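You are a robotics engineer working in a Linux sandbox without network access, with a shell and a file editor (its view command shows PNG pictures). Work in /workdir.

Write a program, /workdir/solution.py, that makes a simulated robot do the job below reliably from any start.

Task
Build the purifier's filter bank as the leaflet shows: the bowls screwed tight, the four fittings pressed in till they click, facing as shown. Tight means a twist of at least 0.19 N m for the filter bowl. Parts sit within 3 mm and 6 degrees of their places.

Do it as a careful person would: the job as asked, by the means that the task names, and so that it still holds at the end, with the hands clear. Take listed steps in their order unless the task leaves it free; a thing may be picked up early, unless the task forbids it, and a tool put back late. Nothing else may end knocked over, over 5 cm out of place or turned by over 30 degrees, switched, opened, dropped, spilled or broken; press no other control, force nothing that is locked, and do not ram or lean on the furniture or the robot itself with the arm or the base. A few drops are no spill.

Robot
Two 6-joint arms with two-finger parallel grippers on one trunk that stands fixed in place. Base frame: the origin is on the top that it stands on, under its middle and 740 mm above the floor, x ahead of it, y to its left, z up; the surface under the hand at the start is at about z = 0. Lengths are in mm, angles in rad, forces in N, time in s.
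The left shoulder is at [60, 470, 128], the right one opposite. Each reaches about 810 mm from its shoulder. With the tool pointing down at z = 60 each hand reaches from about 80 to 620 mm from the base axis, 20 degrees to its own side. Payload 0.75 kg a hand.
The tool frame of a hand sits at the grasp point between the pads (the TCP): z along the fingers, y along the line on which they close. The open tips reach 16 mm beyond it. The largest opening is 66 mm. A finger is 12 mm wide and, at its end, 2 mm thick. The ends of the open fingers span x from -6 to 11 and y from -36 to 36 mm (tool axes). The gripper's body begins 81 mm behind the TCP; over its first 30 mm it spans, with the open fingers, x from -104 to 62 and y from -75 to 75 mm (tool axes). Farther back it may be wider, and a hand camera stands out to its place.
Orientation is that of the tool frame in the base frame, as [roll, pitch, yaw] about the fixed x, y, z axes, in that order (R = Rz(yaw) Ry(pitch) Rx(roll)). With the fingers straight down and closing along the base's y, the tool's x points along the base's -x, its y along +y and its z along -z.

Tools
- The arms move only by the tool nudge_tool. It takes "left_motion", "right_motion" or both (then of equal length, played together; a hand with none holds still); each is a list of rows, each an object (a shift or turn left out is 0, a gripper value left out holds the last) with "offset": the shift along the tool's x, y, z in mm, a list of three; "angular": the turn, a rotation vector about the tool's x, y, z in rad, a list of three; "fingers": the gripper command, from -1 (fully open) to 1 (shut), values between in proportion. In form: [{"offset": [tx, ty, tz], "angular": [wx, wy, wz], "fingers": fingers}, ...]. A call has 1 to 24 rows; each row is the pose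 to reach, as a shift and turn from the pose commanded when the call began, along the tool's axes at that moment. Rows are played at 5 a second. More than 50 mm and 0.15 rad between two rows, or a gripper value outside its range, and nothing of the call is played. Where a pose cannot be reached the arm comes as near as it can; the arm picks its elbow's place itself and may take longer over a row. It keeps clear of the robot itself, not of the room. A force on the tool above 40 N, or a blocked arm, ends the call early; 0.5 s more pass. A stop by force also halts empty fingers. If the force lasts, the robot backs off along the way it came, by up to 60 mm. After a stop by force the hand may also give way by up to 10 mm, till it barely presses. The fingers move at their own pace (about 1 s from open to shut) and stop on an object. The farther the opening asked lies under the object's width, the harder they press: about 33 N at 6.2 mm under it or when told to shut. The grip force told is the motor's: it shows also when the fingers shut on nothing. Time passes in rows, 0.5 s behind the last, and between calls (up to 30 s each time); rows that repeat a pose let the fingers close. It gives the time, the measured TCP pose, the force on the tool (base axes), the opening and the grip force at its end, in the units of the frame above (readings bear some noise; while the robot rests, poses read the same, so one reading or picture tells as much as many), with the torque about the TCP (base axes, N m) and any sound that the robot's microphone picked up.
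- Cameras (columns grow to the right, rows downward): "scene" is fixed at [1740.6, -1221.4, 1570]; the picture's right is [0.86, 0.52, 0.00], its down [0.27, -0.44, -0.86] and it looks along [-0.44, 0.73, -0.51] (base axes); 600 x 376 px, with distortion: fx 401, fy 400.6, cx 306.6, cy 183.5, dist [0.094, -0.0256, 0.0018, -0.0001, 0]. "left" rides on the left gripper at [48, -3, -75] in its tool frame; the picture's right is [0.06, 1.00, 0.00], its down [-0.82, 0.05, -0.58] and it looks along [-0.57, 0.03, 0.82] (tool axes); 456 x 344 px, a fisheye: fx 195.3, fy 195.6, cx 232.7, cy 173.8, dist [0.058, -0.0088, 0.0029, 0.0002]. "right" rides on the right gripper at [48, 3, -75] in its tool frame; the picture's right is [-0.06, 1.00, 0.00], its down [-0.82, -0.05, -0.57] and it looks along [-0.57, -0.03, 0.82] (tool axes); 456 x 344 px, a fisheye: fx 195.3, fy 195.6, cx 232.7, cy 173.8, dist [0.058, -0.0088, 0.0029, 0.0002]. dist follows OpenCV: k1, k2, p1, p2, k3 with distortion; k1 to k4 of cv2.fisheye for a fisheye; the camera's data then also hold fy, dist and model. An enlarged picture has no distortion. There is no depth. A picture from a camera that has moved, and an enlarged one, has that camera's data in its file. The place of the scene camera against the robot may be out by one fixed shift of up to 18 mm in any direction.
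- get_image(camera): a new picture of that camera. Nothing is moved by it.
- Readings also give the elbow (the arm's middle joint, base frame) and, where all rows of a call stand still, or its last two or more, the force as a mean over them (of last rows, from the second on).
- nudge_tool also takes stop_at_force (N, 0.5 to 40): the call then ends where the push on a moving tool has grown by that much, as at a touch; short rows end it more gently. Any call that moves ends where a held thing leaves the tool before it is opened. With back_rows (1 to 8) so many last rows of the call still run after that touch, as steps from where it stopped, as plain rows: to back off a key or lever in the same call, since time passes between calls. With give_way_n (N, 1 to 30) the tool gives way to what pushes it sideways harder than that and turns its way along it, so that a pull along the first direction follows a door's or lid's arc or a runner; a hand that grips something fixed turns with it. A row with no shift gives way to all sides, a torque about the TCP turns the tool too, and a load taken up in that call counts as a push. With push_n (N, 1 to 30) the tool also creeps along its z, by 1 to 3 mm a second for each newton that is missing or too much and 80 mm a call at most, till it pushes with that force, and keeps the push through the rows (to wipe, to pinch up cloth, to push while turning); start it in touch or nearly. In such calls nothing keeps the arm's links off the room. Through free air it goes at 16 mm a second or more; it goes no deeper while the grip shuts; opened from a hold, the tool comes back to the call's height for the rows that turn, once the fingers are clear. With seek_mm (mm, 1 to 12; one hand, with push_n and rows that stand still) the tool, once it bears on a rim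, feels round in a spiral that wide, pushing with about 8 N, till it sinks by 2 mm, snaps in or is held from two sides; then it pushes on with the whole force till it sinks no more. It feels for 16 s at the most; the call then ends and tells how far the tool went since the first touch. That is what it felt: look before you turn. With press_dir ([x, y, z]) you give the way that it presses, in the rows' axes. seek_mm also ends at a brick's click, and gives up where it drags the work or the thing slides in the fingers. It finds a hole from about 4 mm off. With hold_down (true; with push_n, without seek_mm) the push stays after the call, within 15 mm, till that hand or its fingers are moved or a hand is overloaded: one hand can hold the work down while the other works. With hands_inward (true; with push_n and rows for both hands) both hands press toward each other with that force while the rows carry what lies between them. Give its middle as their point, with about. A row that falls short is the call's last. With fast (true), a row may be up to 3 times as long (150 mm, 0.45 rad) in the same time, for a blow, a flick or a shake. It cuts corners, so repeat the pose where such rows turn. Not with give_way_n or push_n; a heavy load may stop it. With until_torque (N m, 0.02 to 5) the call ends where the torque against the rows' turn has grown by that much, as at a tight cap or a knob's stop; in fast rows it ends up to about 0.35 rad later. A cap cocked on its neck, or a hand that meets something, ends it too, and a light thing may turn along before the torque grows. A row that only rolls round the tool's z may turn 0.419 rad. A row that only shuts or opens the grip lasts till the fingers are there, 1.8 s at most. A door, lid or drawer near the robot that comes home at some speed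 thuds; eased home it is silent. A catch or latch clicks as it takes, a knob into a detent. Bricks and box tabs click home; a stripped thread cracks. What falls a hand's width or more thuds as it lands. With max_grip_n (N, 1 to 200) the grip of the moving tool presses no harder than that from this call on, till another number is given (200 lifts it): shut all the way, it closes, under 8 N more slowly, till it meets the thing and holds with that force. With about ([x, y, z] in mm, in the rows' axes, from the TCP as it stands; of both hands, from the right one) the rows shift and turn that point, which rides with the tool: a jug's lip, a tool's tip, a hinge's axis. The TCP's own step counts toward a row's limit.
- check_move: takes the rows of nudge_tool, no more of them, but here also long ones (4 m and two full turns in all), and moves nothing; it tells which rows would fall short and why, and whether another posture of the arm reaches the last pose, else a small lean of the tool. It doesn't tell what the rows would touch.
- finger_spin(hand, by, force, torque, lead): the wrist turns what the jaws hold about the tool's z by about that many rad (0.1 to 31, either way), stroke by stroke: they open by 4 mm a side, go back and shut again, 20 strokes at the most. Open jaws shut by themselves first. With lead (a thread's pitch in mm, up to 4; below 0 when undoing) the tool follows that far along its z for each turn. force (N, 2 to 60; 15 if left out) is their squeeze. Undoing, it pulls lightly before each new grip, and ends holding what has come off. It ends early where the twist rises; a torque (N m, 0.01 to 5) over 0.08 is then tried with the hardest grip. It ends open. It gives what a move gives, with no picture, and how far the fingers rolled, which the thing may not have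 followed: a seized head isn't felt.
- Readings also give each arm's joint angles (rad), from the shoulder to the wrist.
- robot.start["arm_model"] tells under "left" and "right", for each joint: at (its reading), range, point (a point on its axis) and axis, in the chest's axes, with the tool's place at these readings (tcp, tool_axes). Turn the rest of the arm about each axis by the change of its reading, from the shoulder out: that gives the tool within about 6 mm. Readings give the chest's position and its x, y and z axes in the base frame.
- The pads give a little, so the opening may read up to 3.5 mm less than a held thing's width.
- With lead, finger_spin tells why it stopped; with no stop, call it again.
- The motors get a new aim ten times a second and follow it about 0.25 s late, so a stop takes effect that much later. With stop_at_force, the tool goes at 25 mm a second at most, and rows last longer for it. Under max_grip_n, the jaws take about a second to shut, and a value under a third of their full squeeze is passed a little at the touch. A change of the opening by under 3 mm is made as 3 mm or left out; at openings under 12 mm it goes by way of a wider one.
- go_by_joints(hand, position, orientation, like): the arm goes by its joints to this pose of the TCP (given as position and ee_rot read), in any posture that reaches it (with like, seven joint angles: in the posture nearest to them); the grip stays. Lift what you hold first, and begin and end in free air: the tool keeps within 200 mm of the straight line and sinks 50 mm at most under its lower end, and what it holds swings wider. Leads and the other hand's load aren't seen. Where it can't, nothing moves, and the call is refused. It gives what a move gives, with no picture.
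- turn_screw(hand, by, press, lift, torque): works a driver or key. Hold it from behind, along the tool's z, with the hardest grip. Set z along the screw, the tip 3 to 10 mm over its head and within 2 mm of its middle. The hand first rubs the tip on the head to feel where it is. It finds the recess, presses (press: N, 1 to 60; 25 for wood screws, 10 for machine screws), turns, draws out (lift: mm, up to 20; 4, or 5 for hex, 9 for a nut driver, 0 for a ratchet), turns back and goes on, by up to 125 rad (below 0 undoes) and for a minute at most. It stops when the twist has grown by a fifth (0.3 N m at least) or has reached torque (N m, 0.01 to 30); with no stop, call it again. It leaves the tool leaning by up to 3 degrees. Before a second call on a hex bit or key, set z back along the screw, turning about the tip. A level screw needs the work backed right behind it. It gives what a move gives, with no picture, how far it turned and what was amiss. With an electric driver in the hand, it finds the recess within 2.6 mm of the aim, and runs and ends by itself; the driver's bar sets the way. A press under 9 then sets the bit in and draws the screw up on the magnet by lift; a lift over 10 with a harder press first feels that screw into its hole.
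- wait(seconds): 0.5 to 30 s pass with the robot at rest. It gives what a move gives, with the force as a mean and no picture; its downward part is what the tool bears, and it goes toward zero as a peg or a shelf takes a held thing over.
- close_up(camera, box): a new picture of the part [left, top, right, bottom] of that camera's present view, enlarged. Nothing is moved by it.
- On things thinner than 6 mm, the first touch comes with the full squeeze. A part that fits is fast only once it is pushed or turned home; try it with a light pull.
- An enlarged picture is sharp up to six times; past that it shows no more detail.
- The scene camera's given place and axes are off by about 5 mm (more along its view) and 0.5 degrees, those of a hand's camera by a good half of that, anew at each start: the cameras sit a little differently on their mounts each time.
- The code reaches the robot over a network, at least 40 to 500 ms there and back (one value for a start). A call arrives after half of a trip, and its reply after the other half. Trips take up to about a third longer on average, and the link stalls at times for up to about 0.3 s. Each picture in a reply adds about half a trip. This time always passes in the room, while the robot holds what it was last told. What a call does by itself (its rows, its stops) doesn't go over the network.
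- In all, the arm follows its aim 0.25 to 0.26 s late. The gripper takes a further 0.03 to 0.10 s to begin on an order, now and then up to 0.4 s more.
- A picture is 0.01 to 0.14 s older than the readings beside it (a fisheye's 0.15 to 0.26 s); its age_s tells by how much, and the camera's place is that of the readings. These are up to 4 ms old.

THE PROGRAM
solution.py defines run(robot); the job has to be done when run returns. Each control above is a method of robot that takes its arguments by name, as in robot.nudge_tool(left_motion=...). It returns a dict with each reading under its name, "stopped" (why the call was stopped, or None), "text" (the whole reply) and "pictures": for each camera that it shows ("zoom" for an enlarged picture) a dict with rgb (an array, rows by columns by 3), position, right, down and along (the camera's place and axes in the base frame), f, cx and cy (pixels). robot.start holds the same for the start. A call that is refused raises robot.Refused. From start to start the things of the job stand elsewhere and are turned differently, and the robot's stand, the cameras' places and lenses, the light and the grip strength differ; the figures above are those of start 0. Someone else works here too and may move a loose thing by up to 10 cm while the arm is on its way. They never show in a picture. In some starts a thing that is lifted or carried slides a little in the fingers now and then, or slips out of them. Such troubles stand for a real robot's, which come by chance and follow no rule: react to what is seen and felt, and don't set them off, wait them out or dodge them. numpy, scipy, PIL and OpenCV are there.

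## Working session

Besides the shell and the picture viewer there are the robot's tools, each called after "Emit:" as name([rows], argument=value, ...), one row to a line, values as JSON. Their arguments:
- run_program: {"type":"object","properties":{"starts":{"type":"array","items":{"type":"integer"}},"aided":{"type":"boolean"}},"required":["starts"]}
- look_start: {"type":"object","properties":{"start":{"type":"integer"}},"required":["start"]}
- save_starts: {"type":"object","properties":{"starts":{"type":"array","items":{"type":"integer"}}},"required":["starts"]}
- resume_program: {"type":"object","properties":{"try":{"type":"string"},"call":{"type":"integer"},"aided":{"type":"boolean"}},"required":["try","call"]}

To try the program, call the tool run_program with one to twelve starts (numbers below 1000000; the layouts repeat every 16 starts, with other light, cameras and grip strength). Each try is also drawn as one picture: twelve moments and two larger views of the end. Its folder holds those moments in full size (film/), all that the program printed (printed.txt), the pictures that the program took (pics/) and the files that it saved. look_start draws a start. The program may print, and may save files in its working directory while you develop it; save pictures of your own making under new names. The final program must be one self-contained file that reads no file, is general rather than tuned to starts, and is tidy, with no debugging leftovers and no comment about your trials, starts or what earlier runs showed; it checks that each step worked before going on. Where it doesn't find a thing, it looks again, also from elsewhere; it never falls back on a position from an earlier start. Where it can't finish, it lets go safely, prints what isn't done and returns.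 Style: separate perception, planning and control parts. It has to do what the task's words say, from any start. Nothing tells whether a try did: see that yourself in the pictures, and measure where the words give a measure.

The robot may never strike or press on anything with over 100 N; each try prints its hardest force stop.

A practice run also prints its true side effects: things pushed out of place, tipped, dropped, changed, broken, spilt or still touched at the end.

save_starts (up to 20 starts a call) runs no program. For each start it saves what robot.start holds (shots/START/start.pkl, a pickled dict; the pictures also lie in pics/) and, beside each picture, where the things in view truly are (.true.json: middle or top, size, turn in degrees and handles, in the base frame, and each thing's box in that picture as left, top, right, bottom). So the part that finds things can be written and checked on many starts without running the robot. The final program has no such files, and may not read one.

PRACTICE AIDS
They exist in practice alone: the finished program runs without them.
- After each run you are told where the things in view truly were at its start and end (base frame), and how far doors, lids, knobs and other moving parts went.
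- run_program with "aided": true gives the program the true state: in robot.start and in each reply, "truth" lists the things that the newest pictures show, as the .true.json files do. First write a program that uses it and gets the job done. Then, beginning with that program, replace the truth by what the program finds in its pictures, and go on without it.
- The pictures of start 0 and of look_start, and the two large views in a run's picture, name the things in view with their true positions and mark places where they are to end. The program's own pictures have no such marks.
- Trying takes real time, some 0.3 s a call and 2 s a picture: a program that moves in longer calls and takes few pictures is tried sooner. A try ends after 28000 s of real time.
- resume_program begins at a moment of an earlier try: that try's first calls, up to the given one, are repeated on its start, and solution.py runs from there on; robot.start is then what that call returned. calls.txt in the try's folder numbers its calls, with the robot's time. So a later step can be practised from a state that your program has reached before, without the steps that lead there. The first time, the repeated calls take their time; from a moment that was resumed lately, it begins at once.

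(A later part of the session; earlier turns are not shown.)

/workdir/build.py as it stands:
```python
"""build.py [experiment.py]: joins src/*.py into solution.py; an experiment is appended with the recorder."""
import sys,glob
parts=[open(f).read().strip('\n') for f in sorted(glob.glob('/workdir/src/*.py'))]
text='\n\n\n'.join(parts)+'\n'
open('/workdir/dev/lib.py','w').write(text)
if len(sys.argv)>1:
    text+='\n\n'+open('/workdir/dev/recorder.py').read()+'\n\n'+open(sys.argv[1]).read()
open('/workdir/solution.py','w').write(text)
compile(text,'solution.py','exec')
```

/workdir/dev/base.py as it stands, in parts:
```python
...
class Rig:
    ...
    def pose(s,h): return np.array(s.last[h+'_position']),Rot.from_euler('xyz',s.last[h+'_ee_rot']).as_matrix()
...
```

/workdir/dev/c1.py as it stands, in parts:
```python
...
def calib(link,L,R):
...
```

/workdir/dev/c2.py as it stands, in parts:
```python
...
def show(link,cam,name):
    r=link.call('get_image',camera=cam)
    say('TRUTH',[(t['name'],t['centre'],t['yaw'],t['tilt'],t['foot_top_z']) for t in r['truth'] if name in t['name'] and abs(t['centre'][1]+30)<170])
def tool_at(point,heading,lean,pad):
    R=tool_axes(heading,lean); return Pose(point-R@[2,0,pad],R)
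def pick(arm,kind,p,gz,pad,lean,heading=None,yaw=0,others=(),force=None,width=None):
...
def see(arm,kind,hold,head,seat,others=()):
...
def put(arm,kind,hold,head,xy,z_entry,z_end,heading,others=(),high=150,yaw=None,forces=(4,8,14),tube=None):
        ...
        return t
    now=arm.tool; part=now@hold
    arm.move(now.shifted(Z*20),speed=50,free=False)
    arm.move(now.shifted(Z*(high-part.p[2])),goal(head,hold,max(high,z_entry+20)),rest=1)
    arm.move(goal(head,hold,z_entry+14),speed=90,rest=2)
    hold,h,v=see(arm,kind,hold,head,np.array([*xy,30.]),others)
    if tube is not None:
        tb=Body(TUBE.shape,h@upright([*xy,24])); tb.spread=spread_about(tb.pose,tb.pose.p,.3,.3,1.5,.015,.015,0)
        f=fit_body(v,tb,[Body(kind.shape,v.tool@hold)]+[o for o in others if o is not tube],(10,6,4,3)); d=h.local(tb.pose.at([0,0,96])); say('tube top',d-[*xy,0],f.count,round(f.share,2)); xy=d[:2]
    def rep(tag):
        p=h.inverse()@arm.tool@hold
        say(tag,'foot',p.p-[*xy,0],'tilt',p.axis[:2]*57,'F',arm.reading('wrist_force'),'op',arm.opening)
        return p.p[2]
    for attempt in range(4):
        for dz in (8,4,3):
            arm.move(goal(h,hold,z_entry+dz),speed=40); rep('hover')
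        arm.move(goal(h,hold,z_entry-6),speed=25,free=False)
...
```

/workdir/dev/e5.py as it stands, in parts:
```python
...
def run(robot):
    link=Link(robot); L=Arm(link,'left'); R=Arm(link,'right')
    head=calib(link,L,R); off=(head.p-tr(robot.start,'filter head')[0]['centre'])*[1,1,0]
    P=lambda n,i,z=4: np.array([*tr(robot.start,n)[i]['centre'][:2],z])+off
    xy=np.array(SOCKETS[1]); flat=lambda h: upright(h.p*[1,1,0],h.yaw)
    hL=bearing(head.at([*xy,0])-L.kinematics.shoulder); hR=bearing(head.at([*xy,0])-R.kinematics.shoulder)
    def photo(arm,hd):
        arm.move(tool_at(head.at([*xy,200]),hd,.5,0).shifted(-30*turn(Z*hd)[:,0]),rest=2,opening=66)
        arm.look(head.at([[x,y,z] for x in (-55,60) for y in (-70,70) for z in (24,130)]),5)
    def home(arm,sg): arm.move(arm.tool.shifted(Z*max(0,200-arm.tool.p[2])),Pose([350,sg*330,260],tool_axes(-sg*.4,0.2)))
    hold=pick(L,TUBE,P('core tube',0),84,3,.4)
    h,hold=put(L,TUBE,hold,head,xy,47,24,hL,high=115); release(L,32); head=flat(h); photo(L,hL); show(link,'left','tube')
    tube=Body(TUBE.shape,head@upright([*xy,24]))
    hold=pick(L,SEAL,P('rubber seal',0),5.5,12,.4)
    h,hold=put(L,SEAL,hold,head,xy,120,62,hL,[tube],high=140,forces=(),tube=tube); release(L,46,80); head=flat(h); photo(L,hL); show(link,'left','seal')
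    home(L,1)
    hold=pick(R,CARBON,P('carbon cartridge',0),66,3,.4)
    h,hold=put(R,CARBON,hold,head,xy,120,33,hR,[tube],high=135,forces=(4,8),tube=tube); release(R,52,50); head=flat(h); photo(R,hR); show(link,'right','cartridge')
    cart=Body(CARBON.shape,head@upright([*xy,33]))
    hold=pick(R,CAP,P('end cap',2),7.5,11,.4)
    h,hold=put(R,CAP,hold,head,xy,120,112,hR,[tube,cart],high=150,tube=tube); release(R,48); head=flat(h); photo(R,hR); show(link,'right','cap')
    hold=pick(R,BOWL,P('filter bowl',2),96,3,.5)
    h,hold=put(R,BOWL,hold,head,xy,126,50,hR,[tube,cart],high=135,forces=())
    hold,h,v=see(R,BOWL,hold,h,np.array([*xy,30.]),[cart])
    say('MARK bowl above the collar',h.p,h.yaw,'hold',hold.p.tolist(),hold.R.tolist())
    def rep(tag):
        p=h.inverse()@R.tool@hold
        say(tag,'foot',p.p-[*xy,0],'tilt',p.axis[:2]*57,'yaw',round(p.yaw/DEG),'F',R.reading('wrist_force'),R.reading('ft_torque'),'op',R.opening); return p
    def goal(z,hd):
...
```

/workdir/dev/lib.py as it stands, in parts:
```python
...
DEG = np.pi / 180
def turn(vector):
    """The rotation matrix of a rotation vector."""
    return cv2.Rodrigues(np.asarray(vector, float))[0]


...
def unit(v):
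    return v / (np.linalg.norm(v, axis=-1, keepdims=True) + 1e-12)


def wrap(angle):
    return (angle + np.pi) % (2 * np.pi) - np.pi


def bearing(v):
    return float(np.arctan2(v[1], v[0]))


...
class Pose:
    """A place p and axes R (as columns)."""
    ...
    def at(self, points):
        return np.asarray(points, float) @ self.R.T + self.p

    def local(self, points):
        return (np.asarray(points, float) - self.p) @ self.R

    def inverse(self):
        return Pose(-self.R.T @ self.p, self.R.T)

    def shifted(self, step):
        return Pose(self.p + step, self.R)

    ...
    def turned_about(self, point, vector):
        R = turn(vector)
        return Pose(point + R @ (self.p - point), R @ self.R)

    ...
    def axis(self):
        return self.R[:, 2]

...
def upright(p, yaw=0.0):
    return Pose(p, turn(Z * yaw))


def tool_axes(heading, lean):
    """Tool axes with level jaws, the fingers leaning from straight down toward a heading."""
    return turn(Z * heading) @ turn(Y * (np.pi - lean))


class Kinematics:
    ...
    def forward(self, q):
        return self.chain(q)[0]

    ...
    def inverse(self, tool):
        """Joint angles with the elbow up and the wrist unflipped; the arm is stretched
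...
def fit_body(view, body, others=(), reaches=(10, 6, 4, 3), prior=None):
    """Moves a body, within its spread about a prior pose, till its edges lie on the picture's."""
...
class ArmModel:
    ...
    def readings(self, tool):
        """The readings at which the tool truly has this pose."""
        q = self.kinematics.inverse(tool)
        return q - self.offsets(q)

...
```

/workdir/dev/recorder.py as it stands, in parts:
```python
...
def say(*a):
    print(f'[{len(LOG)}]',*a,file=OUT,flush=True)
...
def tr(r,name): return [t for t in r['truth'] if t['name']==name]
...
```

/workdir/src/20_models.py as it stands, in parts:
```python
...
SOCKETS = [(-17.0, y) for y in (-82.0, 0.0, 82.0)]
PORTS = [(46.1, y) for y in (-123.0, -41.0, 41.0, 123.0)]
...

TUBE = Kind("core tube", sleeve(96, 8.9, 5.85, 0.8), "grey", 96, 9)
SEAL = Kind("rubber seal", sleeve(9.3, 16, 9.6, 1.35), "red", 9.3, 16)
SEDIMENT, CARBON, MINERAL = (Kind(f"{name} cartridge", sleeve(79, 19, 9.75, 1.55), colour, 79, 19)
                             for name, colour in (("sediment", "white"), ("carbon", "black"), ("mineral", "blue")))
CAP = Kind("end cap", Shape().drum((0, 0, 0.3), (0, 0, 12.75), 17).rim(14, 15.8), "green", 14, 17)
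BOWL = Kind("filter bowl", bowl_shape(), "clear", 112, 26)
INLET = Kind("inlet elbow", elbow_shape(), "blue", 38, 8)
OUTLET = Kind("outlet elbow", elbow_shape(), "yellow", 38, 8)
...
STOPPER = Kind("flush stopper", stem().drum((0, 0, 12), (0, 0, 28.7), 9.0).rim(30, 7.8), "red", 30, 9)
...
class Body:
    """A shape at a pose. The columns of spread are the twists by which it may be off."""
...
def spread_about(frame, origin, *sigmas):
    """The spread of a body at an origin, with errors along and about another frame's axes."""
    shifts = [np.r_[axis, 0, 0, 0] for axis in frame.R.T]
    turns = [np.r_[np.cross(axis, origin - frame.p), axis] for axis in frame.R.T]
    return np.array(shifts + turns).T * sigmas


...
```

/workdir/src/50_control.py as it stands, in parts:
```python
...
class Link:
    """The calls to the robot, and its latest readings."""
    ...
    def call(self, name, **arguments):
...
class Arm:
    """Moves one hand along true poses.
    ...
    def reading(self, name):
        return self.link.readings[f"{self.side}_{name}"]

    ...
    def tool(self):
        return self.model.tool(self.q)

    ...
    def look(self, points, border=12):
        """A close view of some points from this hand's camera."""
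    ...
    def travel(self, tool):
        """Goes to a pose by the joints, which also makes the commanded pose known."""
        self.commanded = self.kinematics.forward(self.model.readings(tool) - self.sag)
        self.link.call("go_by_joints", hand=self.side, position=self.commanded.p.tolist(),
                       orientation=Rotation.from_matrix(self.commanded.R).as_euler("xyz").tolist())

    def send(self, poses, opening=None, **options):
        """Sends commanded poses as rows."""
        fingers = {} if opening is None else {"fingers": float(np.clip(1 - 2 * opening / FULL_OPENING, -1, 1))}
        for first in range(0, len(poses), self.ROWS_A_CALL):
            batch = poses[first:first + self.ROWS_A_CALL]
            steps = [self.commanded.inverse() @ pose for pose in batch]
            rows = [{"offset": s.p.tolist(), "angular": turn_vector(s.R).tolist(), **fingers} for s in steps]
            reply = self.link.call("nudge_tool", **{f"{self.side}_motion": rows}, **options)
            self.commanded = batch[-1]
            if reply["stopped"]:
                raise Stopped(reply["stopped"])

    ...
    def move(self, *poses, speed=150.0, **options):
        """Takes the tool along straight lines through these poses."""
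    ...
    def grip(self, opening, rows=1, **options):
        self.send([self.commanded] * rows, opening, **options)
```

```bash
cd /workdir && cat dev/c1.py dev/c2.py > dev/e6.py && cat >> dev/e6.py <<'E'
def resync(arm):
    arm.commanded=arm.kinematics.forward(arm.q-arm.sag)
def seek(arm,F,w=5):
    d=arm.tool.R.T@-Z
    r=arm.link.call('nudge_tool',**{f'{arm.side}_motion':[{'offset':[0,0,0]}]*2},push_n=F,seek_mm=w,press_dir=d.tolist())
    resync(arm); say('seek time',r['time'])
def put2(arm,kind,hold,head,xy,z_entry,z_end,heading,others=(),high=150,yaw=None,F=10,tube=None,own=False,bias=(0,0)):
    def goal(h,hold,z):
        part=h@upright([*(xy+bias),z],yaw or 0)
        t=part@hold.inverse()
        if yaw is None: t=t.turned_about(part.p,part.axis*wrap(heading-bearing(np.cross(t.R[:,1],Z))))
        return t
    now=arm.tool; part=now@hold
    arm.move(now.shifted(Z*20),speed=50,free=False)
    arm.move(now.shifted(Z*(high-part.p[2])),goal(head,hold,max(high,z_entry+20)),goal(head,hold,z_entry+12),rest=2,speed=200)
    hold,h,v=see(arm,kind,hold,head,np.array([*xy,30.]),others)
    if tube is not None:
        tb=Body(TUBE.shape,h@upright([*xy,25])); tb.spread=spread_about(tb.pose,tb.pose.p,.3,.3,1.,.015,.015,0)
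        f=fit_body(v,tb,[Body(kind.shape,v.tool@hold)]+[o for o in others if o is not tube],(10,6,4,3)); d=h.local(tb.pose.at([0,0,96])); say('tube top',d-[*xy,0],f.count,round(f.share,2)); xy=d[:2]
    def rep(tag):
        p=h.inverse()@arm.tool@hold
        say(tag,'foot',p.p-[*xy,0],'tilt',p.axis[:2]*57,'F',arm.reading('wrist_force'),'op',arm.opening,'t',arm.link.readings['time'])
        return p.p[2]
    if own:
        for attempt in range(4):
            for dz in (6,3):
                arm.move(goal(h,hold,z_entry+dz),speed=40); rep('hover')
            arm.move(goal(h,hold,z_entry-5),speed=25,free=False)
            if rep('try')<z_entry-2.5: break
        arm.move(goal(h,hold,z_end),speed=60,free=False); rep('down')
    else:
        for dz in (6,2):
            arm.move(goal(h,hold,z_entry+dz),speed=40); rep('hover')
        seek(arm,F); z=rep('sought')
        if z>z_end+3 and z<z_entry-3: seek(arm,F); rep('again')
    see(arm,kind,hold,h,np.array([*xy,30.]),others)
    return h,hold
def release2(arm,op,back=40):
    arm.grip(op,rows=2,max_grip_n=200); t=arm.tool
    arm.move(t.shifted(Z*back),speed=80,free=False)
@recorded
def run(robot):
    link=Link(robot); L=Arm(link,'left'); R=Arm(link,'right')
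    hy=tr(robot.start,'filter head')[0]['centre'][1]; var={-38:0,-33:1,-28:2}[int(hy)]
    head=calib(link,L,R); off=(head.p-tr(robot.start,'filter head')[0]['centre'])*[1,1,0]
    P=lambda n,i,z=4: np.array([*tr(robot.start,n)[i]['centre'][:2],z])+off
    xy=np.array(SOCKETS[1]); flat=lambda h: upright(h.p*[1,1,0],h.yaw)
    hL=bearing(head.at([*xy,0])-L.kinematics.shoulder); hR=bearing(head.at([*xy,0])-R.kinematics.shoulder)
    def photo(arm,hd,name):
        arm.travel(tool_at(head.at([*xy,200]),hd,.5,0).shifted(-30*turn(Z*hd)[:,0]))
        arm.look(head.at([[x,y,z] for x in (-55,60) for y in (-70,70) for z in (24,130)]),5); show(link,arm.side,name)
    def home(arm,sg): arm.move(arm.tool.shifted(Z*max(0,200-arm.tool.p[2])),speed=200,free=False); arm.travel(Pose([350,sg*330,260],tool_axes(-sg*.4,0.2)))
    seal=P('rubber seal',1); ex=unit(P('rubber seal',1)-P('core tube',1)); ey=np.cross(Z,ex)
    for kind,y,gz,port,yaw in ((OUTLET,-30,30,3,90*DEG),(STOPPER,-82,24,2,None)):
        hold=pick(L,kind,seal+ex*85+ey*y+Z*2,gz,9 if yaw else 10,.25 if yaw else .45,heading=bearing(ex)-90*DEG if yaw else -60*DEG,yaw=bearing(ex)+90*DEG)
        h,hold=put2(L,kind,hold,head,np.array(PORTS[port]),38,26,-70*DEG,high=110,yaw=yaw,F=(25,20,30)[var],bias=(0,0) if yaw else (1.5,1.5)); release2(L,30); head=flat(h)
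        L.look(head.at([[46+x,PORTS[port][1]+y,z] for x in (-15,15) for y in (-25,25) for z in (24,70)]),5); show(link,'left','o'); home(L,1)
    hold=pick(L,TUBE,P('core tube',0),84,3,.4)
    h,hold=put2(L,TUBE,hold,head,xy,47,25,hL,high=125,F=8,bias=(0,2.5)); release2(L,32); head=flat(h); photo(L,hL,'tube')
    tube=Body(TUBE.shape,head@upright([*xy,25]))
    hold=pick(L,SEAL,P('rubber seal',0),5.5,12,.4,force=(2,3,5)[var])
    h,hold=put2(L,SEAL,hold,head,xy,121,62,hL,[tube],high=140,tube=tube,own=True); release2(L,46,80); head=flat(h); photo(L,hL,'seal')
    home(L,1)
    hold=pick(R,CARBON,P('carbon cartridge',0),66,3,.4)
    h,hold=put2(R,CARBON,hold,head,xy,121,34,hR,[tube],high=135,F=8,tube=tube,own=var==2); release2(R,52,50); head=flat(h); photo(R,hR,'cartridge')
    cart=Body(CARBON.shape,head@upright([*xy,34]))
    hold=pick(R,CAP,P('end cap',2),7.5,11,.4)
    h,hold=put2(R,CAP,hold,head,xy,121,113,hR,[tube,cart],high=150,tube=tube,F=(8,12,20)[var]); release2(R,48); head=flat(h); photo(R,hR,'cap')
    hold=pick(R,BOWL,P('filter bowl',2),98,6,.35)
    h,hold=put2(R,BOWL,hold,head,xy,128,50,hR,[tube,cart],high=140,own=True)
    hold,h,v=see(R,BOWL,hold,h,np.array([*xy,30.]),[cart])
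    def rep(tag):
        p=h.inverse()@R.tool@hold
        say(tag,'foot',p.p-[*xy,0],'tilt',p.axis[:2]*57,'yaw',round(p.yaw/DEG),'F',R.reading('wrist_force'),R.reading('ft_torque'),'op',R.opening); return p
    def goal(z,hd):
        part=h@upright([*xy,z]); t=part@hold.inverse()
        return t.turned_about(part.p,part.axis*wrap(hd-bearing(np.cross(t.R[:,1],Z))))
    for z in (43,28): R.move(goal(z,hR),speed=30,free=z>42); rep('in')
    W=.95; tight=0
    for stroke in range(11):
        z=rep('start').p[2]
        hs=np.linspace(hR+(W if stroke else 0),hR-W,7 if stroke>5 else 2)
        for a,b in zip(hs,hs[1:]):
            R.move(*[goal(z-3,c) for c in np.linspace(a,b,int(abs(a-b)/.12)+2)[1:]],speed=200,free=False); z=rep('turn').p[2]
            if abs(R.reading('ft_torque')[2])>.3: tight+=1
            if tight>2: break
        else:
            R.move(goal(z,b),free=False); R.grip(66,rows=1); show(link,'right','filter')
            R.move(*[goal(z,a) for a in np.linspace(b,hR+W,16)],speed=200); R.move(goal(z,hR+W)); R.grip(0,rows=2)
            continue
        break
    release2(R,66,50); photo(R,hR,'l'); home(R,-1)
E
python3 build.py dev/e6.py
```

```text
(no output)
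```

Emit:
run_program(starts=[0,4,14], aided=true)

```text
start 0: the program ran to its end; ended at 167 s after 95 calls; force stops 0; side effects: none; picture: runs/011_start0/film.png
truly, at the start (base frame, mm): filter head middle [419.0, -38.0, 24.0], turned 91.0 degrees; core tube middle [366.0, 185.0, 52.0], turned 92.0 degrees; rubber seal middle [446.0, 188.0, 9.0], turned 92.0 degrees; sediment cartridge middle [472.0, -255.0, 44.0], turned 90.0 degrees; end cap middle [550.0, -415.0, 11.0], turned 90.0 degrees; core tube middle [363.0, 265.0, 52.0], turned 92.0 degrees; rubber seal middle [443.0, 268.0, 9.0], turned 92.0 degrees; carbon cartridge middle [472.0, -415.0, 44.0], turned 90.0 degrees; end cap middle [550.0, -335.0, 11.0], turned 90.0 degrees; core tube middle [361.0, 345.0, 52.0], turned 92.0 degrees; rubber seal middle [441.0, 348.0, 9.0], turned 92.0 degrees; mineral cartridge middle [472.0, -335.0, 44.0], turned 90.0 degrees; end cap middle [550.0, -255.0, 11.0], turned 90.0 degrees; filter bowl middle [398.0, -527.0, 28.0], turned 58.0 degrees; filter bowl middle [385.0, -335.0, 60.0], turned 90.0 degrees; filter bowl middle [385.0, -255.0, 60.0], turned 90.0 degrees
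truly, at the end (base frame, mm): filter head middle [418.0, -48.0, 24.0], turned 91.0 degrees; core tube middle [399.0, -33.0, 73.0], turned 79.0 degrees; rubber seal middle [438.0, 187.0, 9.0], turned 96.0 degrees; sediment cartridge middle [472.0, -255.0, 44.0], turned 90.0 degrees; end cap middle [550.0, -415.0, 11.0], turned 90.0 degrees; core tube middle [363.0, 270.0, 52.0], turned 92.0 degrees; carbon cartridge middle [472.0, -415.0, 44.0], turned 90.0 degrees; end cap middle [550.0, -335.0, 11.0], turned 90.0 degrees; core tube middle [360.0, 350.0, 52.0], turned 92.0 degrees; mineral cartridge middle [472.0, -335.0, 44.0], turned 90.0 degrees; end cap middle [550.0, -255.0, 11.0], turned 90.0 degrees; filter bowl middle [398.0, -527.0, 28.0], turned 58.0 degrees; filter bowl middle [385.0, -335.0, 60.0], turned 90.0 degrees; filter bowl middle [385.0, -255.0, 60.0], turned 90.0 degrees; outlet elbow middle [462.0, 83.0, 45.0], turned 90.0 degrees; pressure gauge middle [526.0, 305.0, 37.0], turned 92.0 degrees
EXCEPTION

start 4: the program ran to its end; ended at 500 s after 255 calls; force stops 0; side effects: none; picture: runs/011_start4/film.png
truly, at the start (base frame, mm): filter head middle [404.0, -33.0, 24.0], turned 83.0 degrees; core tube middle [362.0, 201.0, 52.0], turned 89.0 degrees; rubber seal middle [442.0, 199.0, 9.0], turned 89.0 degrees; sediment cartridge middle [472.0, -255.0, 44.0], turned 90.0 degrees; end cap middle [550.0, -415.0, 11.0], turned 90.0 degrees; core tube middle [363.0, 281.0, 52.0], turned 89.0 degrees; rubber seal middle [443.0, 279.0, 9.0], turned 89.0 degrees; carbon cartridge middle [472.0, -415.0, 44.0], turned 90.0 degrees; end cap middle [550.0, -335.0, 11.0], turned 90.0 degrees; core tube middle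 [365.0, 361.0, 52.0], turned 89.0 degrees; rubber seal middle [445.0, 359.0, 9.0], turned 89.0 degrees; mineral cartridge middle [472.0, -335.0, 44.0], turned 90.0 degrees; end cap middle [550.0, -255.0, 11.0], turned 90.0 degrees; filter bowl middle [347.0, -513.0, 28.0], turned -147.0 degrees; filter bowl middle [385.0, -335.0, 60.0], turned 90.0 degrees; filter bowl middle [385.0, -255.0, 60.0], turned 90.0 degrees
truly, at the end (base frame, mm): filter head middle [410.0, -46.0, 24.0], turned 49.0 degrees; core tube middle [397.0, -35.0, 73.0], turned 40.0 degrees; rubber seal middle [377.0, -148.0, 41.0], turned -89.0 degrees; sediment cartridge middle [472.0, -255.0, 44.0], turned 90.0 degrees; end cap middle [550.0, -415.0, 11.0], turned 90.0 degrees; core tube middle [362.0, 279.0, 52.0], turned 89.0 degrees; rubber seal middle [442.0, 277.0, 9.0], turned 89.0 degrees; carbon cartridge middle [397.0, -36.0, 65.0], turned 100.0 degrees; end cap middle [550.0, -335.0, 11.0], turned 90.0 degrees; core tube middle [363.0, 359.0, 52.0], turned 89.0 degrees; mineral cartridge middle [472.0, -335.0, 44.0], turned 90.0 degrees; end cap middle [396.0, -34.0, 119.0], turned 87.0 degrees; filter bowl middle [347.0, -513.0, 28.0], turned -147.0 degrees; filter bowl middle [385.0, -335.0, 60.0], turned 90.0 degrees; filter bowl middle [397.0, -35.0, 81.0], turned -104.0 degrees; inlet elbow middle [528.0, 353.0, 25.0], turned 89.0 degrees

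start 14: the program ran to its end; ended at 462 s after 272 calls; force stops 0; side effects: none; picture: runs/011_start14/film.png
truly, at the start (base frame, mm): filter head middle [404.0, -28.0, 24.0], turned 92.0 degrees; core tube middle [359.0, 208.0, 52.0], turned 89.0 degrees; rubber seal middle [439.0, 206.0, 9.0], turned 89.0 degrees; sediment cartridge middle [472.0, -255.0, 44.0], turned 90.0 degrees; end cap middle [550.0, -415.0, 11.0], turned 90.0 degrees; core tube middle [360.0, 288.0, 52.0], turned 89.0 degrees; rubber seal middle [440.0, 286.0, 9.0], turned 89.0 degrees; carbon cartridge middle [472.0, -415.0, 44.0], turned 90.0 degrees; end cap middle [550.0, -335.0, 11.0], turned 90.0 degrees; core tube middle [361.0, 368.0, 52.0], turned 89.0 degrees; rubber seal middle [441.0, 366.0, 9.0], turned 89.0 degrees; mineral cartridge middle [472.0, -335.0, 44.0], turned 90.0 degrees; end cap middle [550.0, -255.0, 11.0], turned 90.0 degrees; filter bowl middle [425.0, -516.0, 28.0], turned -29.0 degrees; filter bowl middle [385.0, -335.0, 60.0], turned 90.0 degrees; filter bowl middle [385.0, -255.0, 60.0], turned 90.0 degrees
truly, at the end (base frame, mm): filter head middle [380.0, -23.0, 24.0], turned 79.0 degrees; core tube middle [411.0, -91.0, 34.0], turned -126.0 degrees; rubber seal middle [431.0, 207.0, 9.0], turned 88.0 degrees; sediment cartridge middle [473.0, -256.0, 44.0], turned 90.0 degrees; end cap middle [550.0, -417.0, 11.0], turned 90.0 degrees; core tube middle [354.0, 290.0, 52.0], turned 88.0 degrees; rubber seal middle [434.0, 287.0, 9.0], turned 88.0 degrees; carbon cartridge middle [424.0, 38.0, 49.0], turned -21.0 degrees; end cap middle [551.0, -337.0, 11.0], turned 90.0 degrees; core tube middle [356.0, 370.0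, 52.0], turned 88.0 degrees; mineral cartridge middle [473.0, -336.0, 44.0], turned 90.0 degrees; end cap middle [339.0, -50.0, 42.0], turned -105.0 degrees; filter bowl middle [425.0, -516.0, 28.0], turned -29.0 degrees; filter bowl middle [386.0, -336.0, 60.0], turned 90.0 degrees; filter bowl middle [279.0, -74.0, 53.0], turned -8.0 degrees; inlet elbow middle [521.0, 362.0, 25.0], turned 88.0 degrees
```

```bash
cd /workdir; for s in 0 4; do echo == $s; grep -v ' q \[\|search' runs/011_start$s/out.txt | cut -c1-330 | grep -v 'turn foot\|start foot' ; done
```

```text
== 0
[28] left [-1.29  0.51 -0.34  4.53  0.25 -2.65 -0.02  0.02] [-0.49 -0.15  4.74] [ 0.07 -0.26 -0.07]
[28] right [ 1.17 -0.33 -0.05 -0.83 -2.18 -0.81  0.03  0.01] [ 4.3  -1.29 -2.95] [-0.35  0.08  0.  ]
[30] outlet elbow seen [529.97 244.41   5.85] 93.4 170 0.28
[33] at grasp [ 0.4  -0.78 -0.54]
[34] gripped 14.7 32.9 [ 0.38 -0.68 -0.75]
[37] in hand [-3.14  0.34 -0.8  -0.11 -4.07  0.68] 99 0.33 head [ 0.14  0.6   0.07  0.02 -0.01 -0.24] 54 0.56
[38] hover foot [ 0.12  0.43 39.89] tilt [ 0.09 -0.2 ] F [-5.8, 5.6, -1.4] op 14.7 t 69.1
[39] hover foot [-0.71 -0.59 39.31] tilt [0.16 0.14] F [7.3, -4.9, 0.3] op 14.7 t 70.1
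[40] STOPPED nudge_tool stopped in row 2 (left hand): it sank and bears again, or is held from two sides; the commanded pose is now the measured one
[40] TEXT ['the left tool went since the first touch: [2.8, -4.3, -11.4]', 'heard: snap', 'stopped in row 2 (left hand): it sank and bears again, or is held from two sides; the commanded pose is now the measured one']
[40] seek time 75.8
[40] sought foot [ 4.82 -7.34 27.95] tilt [-2.91  3.33] F [1.3, -0.9, 0.3] op 14.7 t 75.8
[41] in hand [-1.81  0.11  1.81  0.08 -0.12 -0.62] 92 0.38 head [ 1.89 -0.63  0.17  0.02 -0.01 -0.44] 17 0.71
[45] TRUTH []
[49] flush stopper seen [531.23 189.8    4.88] 92.1 121 0.26
[52] at grasp [0.21 0.13 0.47]
[53] gripped 16.4 32.8 [ 0.38 -0.14  0.18]
[56] in hand [-1.46 -0.44  1.93  0.59 -0.54 -0.64] 67 0.45 head [ 1.2   1.27  0.83  0.03 -0.09 -0.62] 120 0.42
[57] hover foot [ 2.5   0.12 42.33] tilt [-0.16  0.15] F [4.1, -3.3, 0.6] op 16.4 t 98.3
[58] hover foot [ 1.78  1.46 39.09] tilt [-0.22  0.02] F [6.9, -6.5, 0.7] op 16.4 t 99.4
[59] STOPPED nudge_tool stopped in row 2 (left hand): it sank and bears again, or is held from two sides; the commanded pose is now the measured one
[59] TEXT ['the left tool went since the first touch: [15.8, -1.8, -17.8]', 'stopped in row 2 (left hand): it sank and bears again, or is held from two sides; the commanded pose is now the measured one']
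[59] seek time 114.2
[59] sought foot [20.63 -6.73 19.82] tilt [-3.78  4.72] F [-1.2, 0.9, 0.8] op 16.1 t 114.2
[60] in hand [ 2.34  0.56 -1.42 -0.45  0.9   0.39] 58 0.22 head [-0.77 -1.18 -0.32  0.    0.01  0.47] 67 0.34
[64] TRUTH []
[68] core tube seen [365.78 190.87   4.98] 0.0 125 0.84
[73] at grasp [ 1.19  0.34 -1.41]
[74] gripped 16.4 32.9 [ 0.95  0.14 -1.84]
[77] in hand [-0.17 -1.06  0.71  0.65  0.28 -0.59] 80 0.72 head [-1.2  -1.92 -0.88  0.04  0.07  0.27] 239 0.28
[78] hover foot [-1.06  1.85 50.66] tilt [ 0.37 -0.19] F [6.3, -7.2, 1.5] op 16.4 t 138.1
[79] hover foot [-0.33  3.07 47.96] tilt [ 0.12 -0.19] F [4.6, -8.2, 1.4] op 16.4 t 139.1
[80] STOPPED nudge_tool stopped in row 2 (left hand): it sank and bears again, or is held from two sides; the commanded pose is now the measured one
[80] TEXT ['the left tool went since the first touch: [-1.2, -2.1, -20.9]', 'stopped in row 2 (left hand): it sank and bears again, or is held from two sides; the commanded pose is now the measured one']
[80] seek time 145.1
[80] sought foot [ 0.96 -2.49 26.92] tilt [-1.73  2.03] F [-2.1, 1.9, -0.7] op 16.4 t 145.1
[81] in hand [ 0.47  0.27  0.03 -0.19  1.23  0.23] 81 0.63 head [-0.55 -0.59 -0.03  0.02 -0.01  0.43] 195 0.31
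[86] TRUTH [('core tube', [399.0, -33.0, 73.0], 79.0, 0, [25.0, 121.0])]
[88] rubber seal seen [444.85 194.25   3.1 ] 0.0 229 0.94
[93] at grasp [ 1.16 -0.35  1.69]
[94] gripped 31.5 1.8 [-1.32 -3.21  1.56]
[95] STOPPED nudge_tool stopped in row 4 (left hand): the held thing left the tool; the commanded pose is now the measured one
[95] TEXT ['stopped in row 4 (left hand): the held thing left the tool; the commanded pose is now the measured one']
[95] Traceback (most recent call last):
  File "solution.py", line 843, in g
    try: f(robot)
         ~^^^^^^^
  File "solution.py", line 1009, in run
    h,hold=put2(L,SEAL,hold,head,xy,121,62,hL,[tube],high=140,tube=tube,own=True); release2(L,46,80); head=flat(h); photo(L,hL,'seal')
           ~~~~^^^^^^^^^^^^^^^^^^^^^^^^^^^^^^^^^^^^^^^^^^^^^^^^^^^^^^^^^^^^^^^^^^
  File "solution.py", line 961, in put2
    arm.move(now.shifted(Z*20),speed=50,free=False)
    ~~~~~~~~^^^^^^^^^^^^^^^^^^^^^^^^^^^^^^^^^^^^^^^
  File "solution.py", line 795, in move
    self.follow(path, **options)
    ~~~~~~~~~~~^^^^^^^^^^^^^^^^^
  File "solution.py", line 783, in follow
    self.play(aims + aims[-1:] * rest, opening)
    ~~~~~~~~~^^^^^^^^^^^^^^^^^^^^^^^^^^^^^^^^^^
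  File "solution.py", line 773, in play
    self.send(poses, opening, **options)
    ~~~~~~~~~^^^^^^^^^^^^^^^^^^^^^^^^^^^
  File "solution.py", line 762, in send
    raise Stopped(reply["stopped"])
<run_path>.Stopped: stopped in row 4 (left hand): the held thing left the tool; the commanded pose is now the measured one

[95] real time 332 cpu 4 pictures 25
== 4
[28] left [-0.13 -0.17  0.5   0.35 -0.97 -1.68  0.    0.  ] [-1.88  0.92  1.68] [-0.23 -0.02 -0.05]
[28] right [ 0.57  0.11  0.14 -1.66 -0.44 -2.86  0.01  0.03] [-0.56 -0.56  0.82] [ 0.17 -0.03 -0.07]
[30] outlet elbow seen [528.39 244.75   6.18] 88.6 166 0.25
[34] at grasp [-0.22 -0.34 -0.09]
[35] gripped 14.7 33.1 [-0.12 -0.44  0.1 ]
[38] in hand [-1.33  0.31 -2.68 -0.01 -2.03  1.15] 101 0.27 head [ 1.22 -0.47  0.16  0.02 -0.02 -0.02] 32 0.62
[39] hover foot [-0.98 -0.04 42.93] tilt [0.22 0.12] F [-6.7, 5.6, -0.5] op 14.7 t 80.3
[40] hover foot [ 0.29 -1.12 42.05] tilt [-0.17  0.29] F [1.1, 0.1, 10.3] op 14.7 t 81.6
[41] STOPPED nudge_tool stopped in row 2 (left hand): it sank and bears again, or is held from two sides; the commanded pose is now the measured one
[41] TEXT ['the left tool went since the first touch: [0.4, 3.1, -13.2]', 'heard: snap', 'stopped in row 2 (left hand): it sank and bears again, or is held from two sides; the commanded pose is now the measured one']
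[41] seek time 87.5
[41] sought foot [ 1.    1.51 28.91] tilt [-1.24  0.92] F [-1.1, -0.5, 1.5] op 14.7 t 87.5
[42] in hand [ 6.13 -1.48 -5.03  1.39  7.26  2.77] 108 0.37 head [ 0.36  0.45  0.03  0.   -0.   -0.33] 11 1.0
[46] TRUTH []
[50] flush stopper seen [526.85 190.11   4.84] 88.6 118 0.2
[55] at grasp [-0.06  0.1  -0.99]
[56] gripped 16.6 33.1 [-0.06  0.29  0.  ]
[59] in hand [-2.07 -0.63  0.11 -0.17 -0.4   0.42] 69 0.46 head [-0.12 -0.9  -0.05  0.    0.01 -0.27] 100 0.69
[60] hover foot [ 1.8   1.92 42.59] tilt [ 0.05 -0.07] F [-4.6, 5.1, -0.1] op 16.6 t 117.7
[61] hover foot [ 0.93  1.58 38.4 ] tilt [-0.05  0.  ] F [1.3, -1.2, 1.9] op 16.6 t 119.0
[62] STOPPED nudge_tool stopped in row 2 (left hand): it sank and bears again, or is held from two sides; the commanded pose is now the measured one
[62] TEXT ['the left tool went since the first touch: [0.1, -1.5, -12.8]', 'heard: snap', 'stopped in row 2 (left hand): it sank and bears again, or is held from two sides; the commanded pose is now the measured one']
[62] seek time 124.0
[62] sought foot [ 2.19 -2.48 24.32] tilt [-1.08  1.64] F [-0.9, 0.6, -0.3] op 16.6 t 124.0
[63] in hand [-0.38 -0.34 -0.39  0.33  1.23 -0.32] 68 0.57 head [ 1.46 -0.41  0.67  0.01 -0.06 -0.21] 40 0.7
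[67] TRUTH []
[71] core tube seen [362.7  198.64   3.59] 0.0 120 0.71
[74] at grasp [0.32 0.4  0.6 ]
[75] gripped 16.6 33.0 [ 0.11  0.31 -0.4 ]
[78] in hand [ 1.67 -1.03 -1.97  0.01  0.66  0.05] 80 0.68 head [ 1.99 -0.53  0.03 -0.03  0.02  0.02] 256 0.83
[79] hover foot [-0.23  2.19 46.85] tilt [ 0.15 -0.31] F [0.4, -0.5, 1.1] op 16.6 t 150.6
[80] hover foot [-0.47  2.05 46.55] tilt [ 0.23 -0.24] F [3.6, -5.9, 0.9] op 16.6 t 151.9
[81] TEXT ['the left tool went since the first touch: [1.5, -1.2, -2.0]']
[81] seek time 171.2
[81] sought foot [ 4.53 -3.43 23.68] tilt [-2.15  1.79] F [8.0, -6.4, 10.5] op 16.6 t 171.2
[82] in hand [ 0.27 -0.32 -1.44  0.07  2.47 -0.07] 83 0.69 head [ 3.22 -0.53  0.38  0.02  0.05  0.  ] 192 0.8
[87] TRUTH [('core tube', [393.0, -32.0, 73.0], 80.0, 0, [25.0, 121.0])]
[89] rubber seal seen [442.07 197.81   3.64] 0.0 221 0.92
[92] at grasp [-0.35  0.3   0.76]
[93] gripped 25.2 3.5 [1.06 0.8  0.56]
[96] in hand [-0.36 -0.15 -0.03  0.01  1.11  0.04] 91 0.26 head [ 3.15 -0.63  0.45 -0.02  0.07  0.01] 217 0.8
[96] tube top [ -0.59   0.88 120.89] 62 0.89
[97] hover foot [  0.53  -1.24 126.24] tilt [ 0.02 -0.22] F [3.2, -5.5, 0.7] op 25.2 t 197.1
[98] hover foot [  0.3   -0.98 122.35] tilt [0.21 0.3 ] F [5.3, -7.5, 0.8] op 25.2 t 198.4
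[99] try foot [  1.    -1.28 118.99] tilt [-0.38  0.19] F [3.9, -4.8, 3.8] op 25.2 t 199.9
[100] hover foot [  0.07   0.01 125.84] tilt [-0.06 -0.21] F [-0.8, -0.4, -2.6] op 25.2 t 201.4
[101] hover foot [ -0.25  -0.83 124.16] tilt [-0.03  0.18] F [4.3, -6.2, 0.8] op 25.2 t 202.7
[102] try foot [  0.75  -1.91 120.81] tilt [-0.32  0.53] F [1.0, -1.4, 2.8] op 25.2 t 204.1
[103] hover foot [ -1.3    0.58 126.31] tilt [ 0.29 -0.3 ] F [-2.0, 2.8, -2.3] op 25.2 t 205.4
[104] hover foot [  2.01  -1.14 128.1 ] tilt [-0.37  0.42] F [2.1, -4.5, 2.2] op 25.2 t 206.7
[105] try foot [  1.03  -1.56 117.71] tilt [-0.44  0.51] F [2.1, -1.4, 4.3] op 25.2 t 208.5
[106] down foot [ 1.37 -1.42 67.21] tilt [-0.85  0.62] F [-0.1, -0.5, 2.4] op 22.9 t 211.1
[107] in hand [ 0.62  0.62 -0.7  -0.45  0.41  0.29] 102 0.12 head [ 0.18  0.39 -0.21  0.04 -0.02  0.12] 144 0.64
[112] TRUTH [('rubber seal', [439.0, -139.0, 41.0], -55.0, 90, [18.0, 64.0])]
[116] carbon cartridge seen [ 471.39 -416.12    4.78] 0.0 147 0.61
[119] at grasp [-0.49  0.01  0.04]
[120] gripped 37.2 32.7 [-0.44  0.82 -0.3 ]
[123] in hand [-0.53  0.21  0.54 -0.01 -0.34  0.03] 85 0.86 head [ 0.22  0.01 -0.13  0.    0.01 -0.15] 151 0.85
[123] tube top [ -0.4   -0.29 120.84] 32 0.78
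[124] hover foot [  1.34   1.81 127.24] tilt [ 0.53 -0.1 ] F [3.5, 5.1, -0.5] op 37.2 t 239.2
[125] hover foot [  0.78   1.54 122.82] tilt [-0.03  0.1 ] F [5.1, 5.7, 0.5] op 37.2 t 240.4
[126] seek time 253.4
[126] sought foot [-0.44  4.18 62.56] tilt [-1.27 -1.62] F [1.6, -1.0, 1.2] op 37.0 t 253.4
[127] TEXT ['the right tool went since the first touch: [3.9, -10.6, -0.9]']
[127] seek time 270.3
[127] again foot [ 5.79 -1.28 26.01] tilt [-1.62 -3.09] F [5.4, 8.6, 9.4] op 36.8 t 270.3
[128] in hand [ 2.76  0.16 -1.9  -0.12  2.87  0.14] 114 0.47 head [ 2.97 -2.63  0.4   0.04  0.06  0.04] 105 0.84
[133] TRUTH [('carbon cartridge', [396.0, -37.0, 65.0], 133.0, 0, [25.0, 104.0])]
[135] end cap seen [ 550.47 -255.8     3.63] 0.0 236 0.89
[139] at grasp [-0.34  0.02 -0.79]
[140] gripped 33.0 33.0 [-0.23 -0.37 -0.58]
[143] in hand [-0.12  0.17 -0.24  0.03 -0.22 -0.09] 87 0.85 head [ 3.17 -2.6   0.17  0.07  0.05 -0.18] 173 0.75
[143] tube top [  0.38  -0.34 121.13] 17 0.88
[144] hover foot [  0.82  -0.88 127.37] tilt [-0.01 -0.05] F [3.8, 5.8, 1.6] op 33.0 t 296.9
[145] hover foot [  0.67  -2.2  121.28] tilt [-0.06  0.26] F [0.1, -1.3, 2.7] op 33.0 t 298.2
[146] STOPPED nudge_tool stopped in row 2 (right hand): it sank and bears again, or is held from two sides; the commanded pose is now the measured one
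[146] TEXT ['the right tool went since the first touch: [2.6, 1.2, -8.8]', 'stopped in row 2 (right hand): it sank and bears again, or is held from two sides; the commanded pose is now the measured one']
[146] seek time 303.4
[146] sought foot [  3.97   2.01 112.31] tilt [-0.39 -0.95] F [-2.2, -2.0, 1.9] op 33.0 t 303.4
[147] in hand [ 0.11  0.05 -0.27 -0.08  0.21  0.07] 89 0.89 head [-0.02 -0.2   0.05  0.01  0.04  0.03] 144 0.81
[152] TRUTH [('end cap', [395.0, -35.0, 119.0], 120.0, 0, [112.0, 126.0])]
[154] filter bowl seen [ 385.48 -256.01    5.06] 0.0 180 0.63
[157] at grasp [-0.73 -0.74  0.49]
[158] gripped 52.9 32.9 [-0.54 -0.73  0.28]
[161] in hand [-0.31  0.17 -0.9   0.   -0.49 -0.  ] 131 0.58 head [ 0.22 -0.12 -0.17  0.    0.   -0.09] 106 0.92
[162] hover foot [ -0.24   0.47 123.45] tilt [0.55 0.81] F [-4.2, -5.5, -4.3] op 52.9 t 327.4
[163] hover foot [  0.67  -0.37 129.68] tilt [-0.01  0.21] F [5.1, 5.3, 0.6] op 52.9 t 328.6
[164] try foot [  0.46  -0.58 122.88] tilt [-0.11  0.07] F [5.7, 6.4, 2.8] op 52.9 t 330.1
[165] down foot [-1.44 -0.25 50.17] tilt [ 0.03 -0.3 ] F [0.8, 1.3, 0.6] op 52.9 t 332.7
[166] in hand [-0.18 -0.04  0.16  0.04 -0.31 -0.03] 153 0.53 head [-0.42  0.03  0.03  0.02  0.03  0.12] 121 0.89
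[167] in hand [-0.07 -0.03  0.01  0.01  0.01 -0.01] 154 0.56 head [-0.36 -0.02 -0.03  0.02  0.03  0.13] 121 0.85
[168] in foot [-0.97  0.25 42.61] tilt [-0.12 -0.33] yaw 27 F [0.8, 0.7, 1.1] [-0.1, 0.09, -0.02] op 52.9
[169] in foot [ 0.78  2.32 35.02] tilt [-0.24 -0.73] yaw 27 F [-2.1, -1.8, 12.7] [-0.22, 0.16, 0.03] op 52.9
[173] TRUTH [('filter head', [414.0, -37.0, 24.0], 82.0, 0, [0.0, 47.0]), ('filter bowl', [397.0, -34.0, 88.0], 55.0, 0, [32.0, 144.0])]
[180] TRUTH [('filter head', [414.0, -37.0, 24.0], 82.0, 0, [0.0, 47.0]), ('filter bowl', [396.0, -35.0, 87.0], -53.0, 0, [31.0, 143.0])]
[187] TRUTH [('filter head', [414.0, -37.0, 24.0], 82.0, 0, [0.0, 47.0]), ('filter bowl', [396.0, -34.0, 87.0], -163.0, 0, [31.0, 143.0])]
[194] TRUTH [('filter head', [414.0, -36.0, 24.0], 82.0, 0, [0.0, 47.0]), ('filter bowl', [396.0, -34.0, 86.0], 89.0, 0, [30.0, 142.0])]
[201] TRUTH [('filter head', [413.0, -37.0, 24.0], 82.0, 0, [0.0, 47.0]), ('filter bowl', [395.0, -35.0, 85.0], -19.0, 0, [29.0, 141.0])]
[208] TRUTH [('filter head', [414.0, -37.0, 24.0], 82.0, 0, [0.0, 47.0]), ('filter bowl', [396.0, -34.0, 84.0], -129.0, 0, [28.0, 140.0])]
[220] TRUTH [('filter head', [413.0, -38.0, 24.0], 82.0, 0, [0.0, 47.0]), ('filter bowl', [396.0, -35.0, 83.0], 123.0, 0, [27.0, 139.0])]
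[232] TRUTH [('filter head', [413.0, -38.0, 24.0], 82.0, 0, [0.0, 47.0]), ('filter bowl', [395.0, -35.0, 82.0], 14.0, 0, [26.0, 138.0])]
[244] TRUTH [('filter head', [410.0, -43.0, 24.0], 60.0, 0, [0.0, 47.0]), ('filter bowl', [394.0, -34.0, 81.0], -93.0, 0, [25.0, 137.0])]
[253] TRUTH [('filter head', [410.0, -46.0, 24.0], 49.0, 0, [0.0, 47.0]), ('rubber seal', [377.0, -148.0, 41.0], -89.0, 90, [18.0, 64.0]), ('filter bowl', [397.0, -35.0, 81.0], -104.0, 0, [25.0, 137.0])]
[255] real time 1100 cpu 5 pictures 41
```

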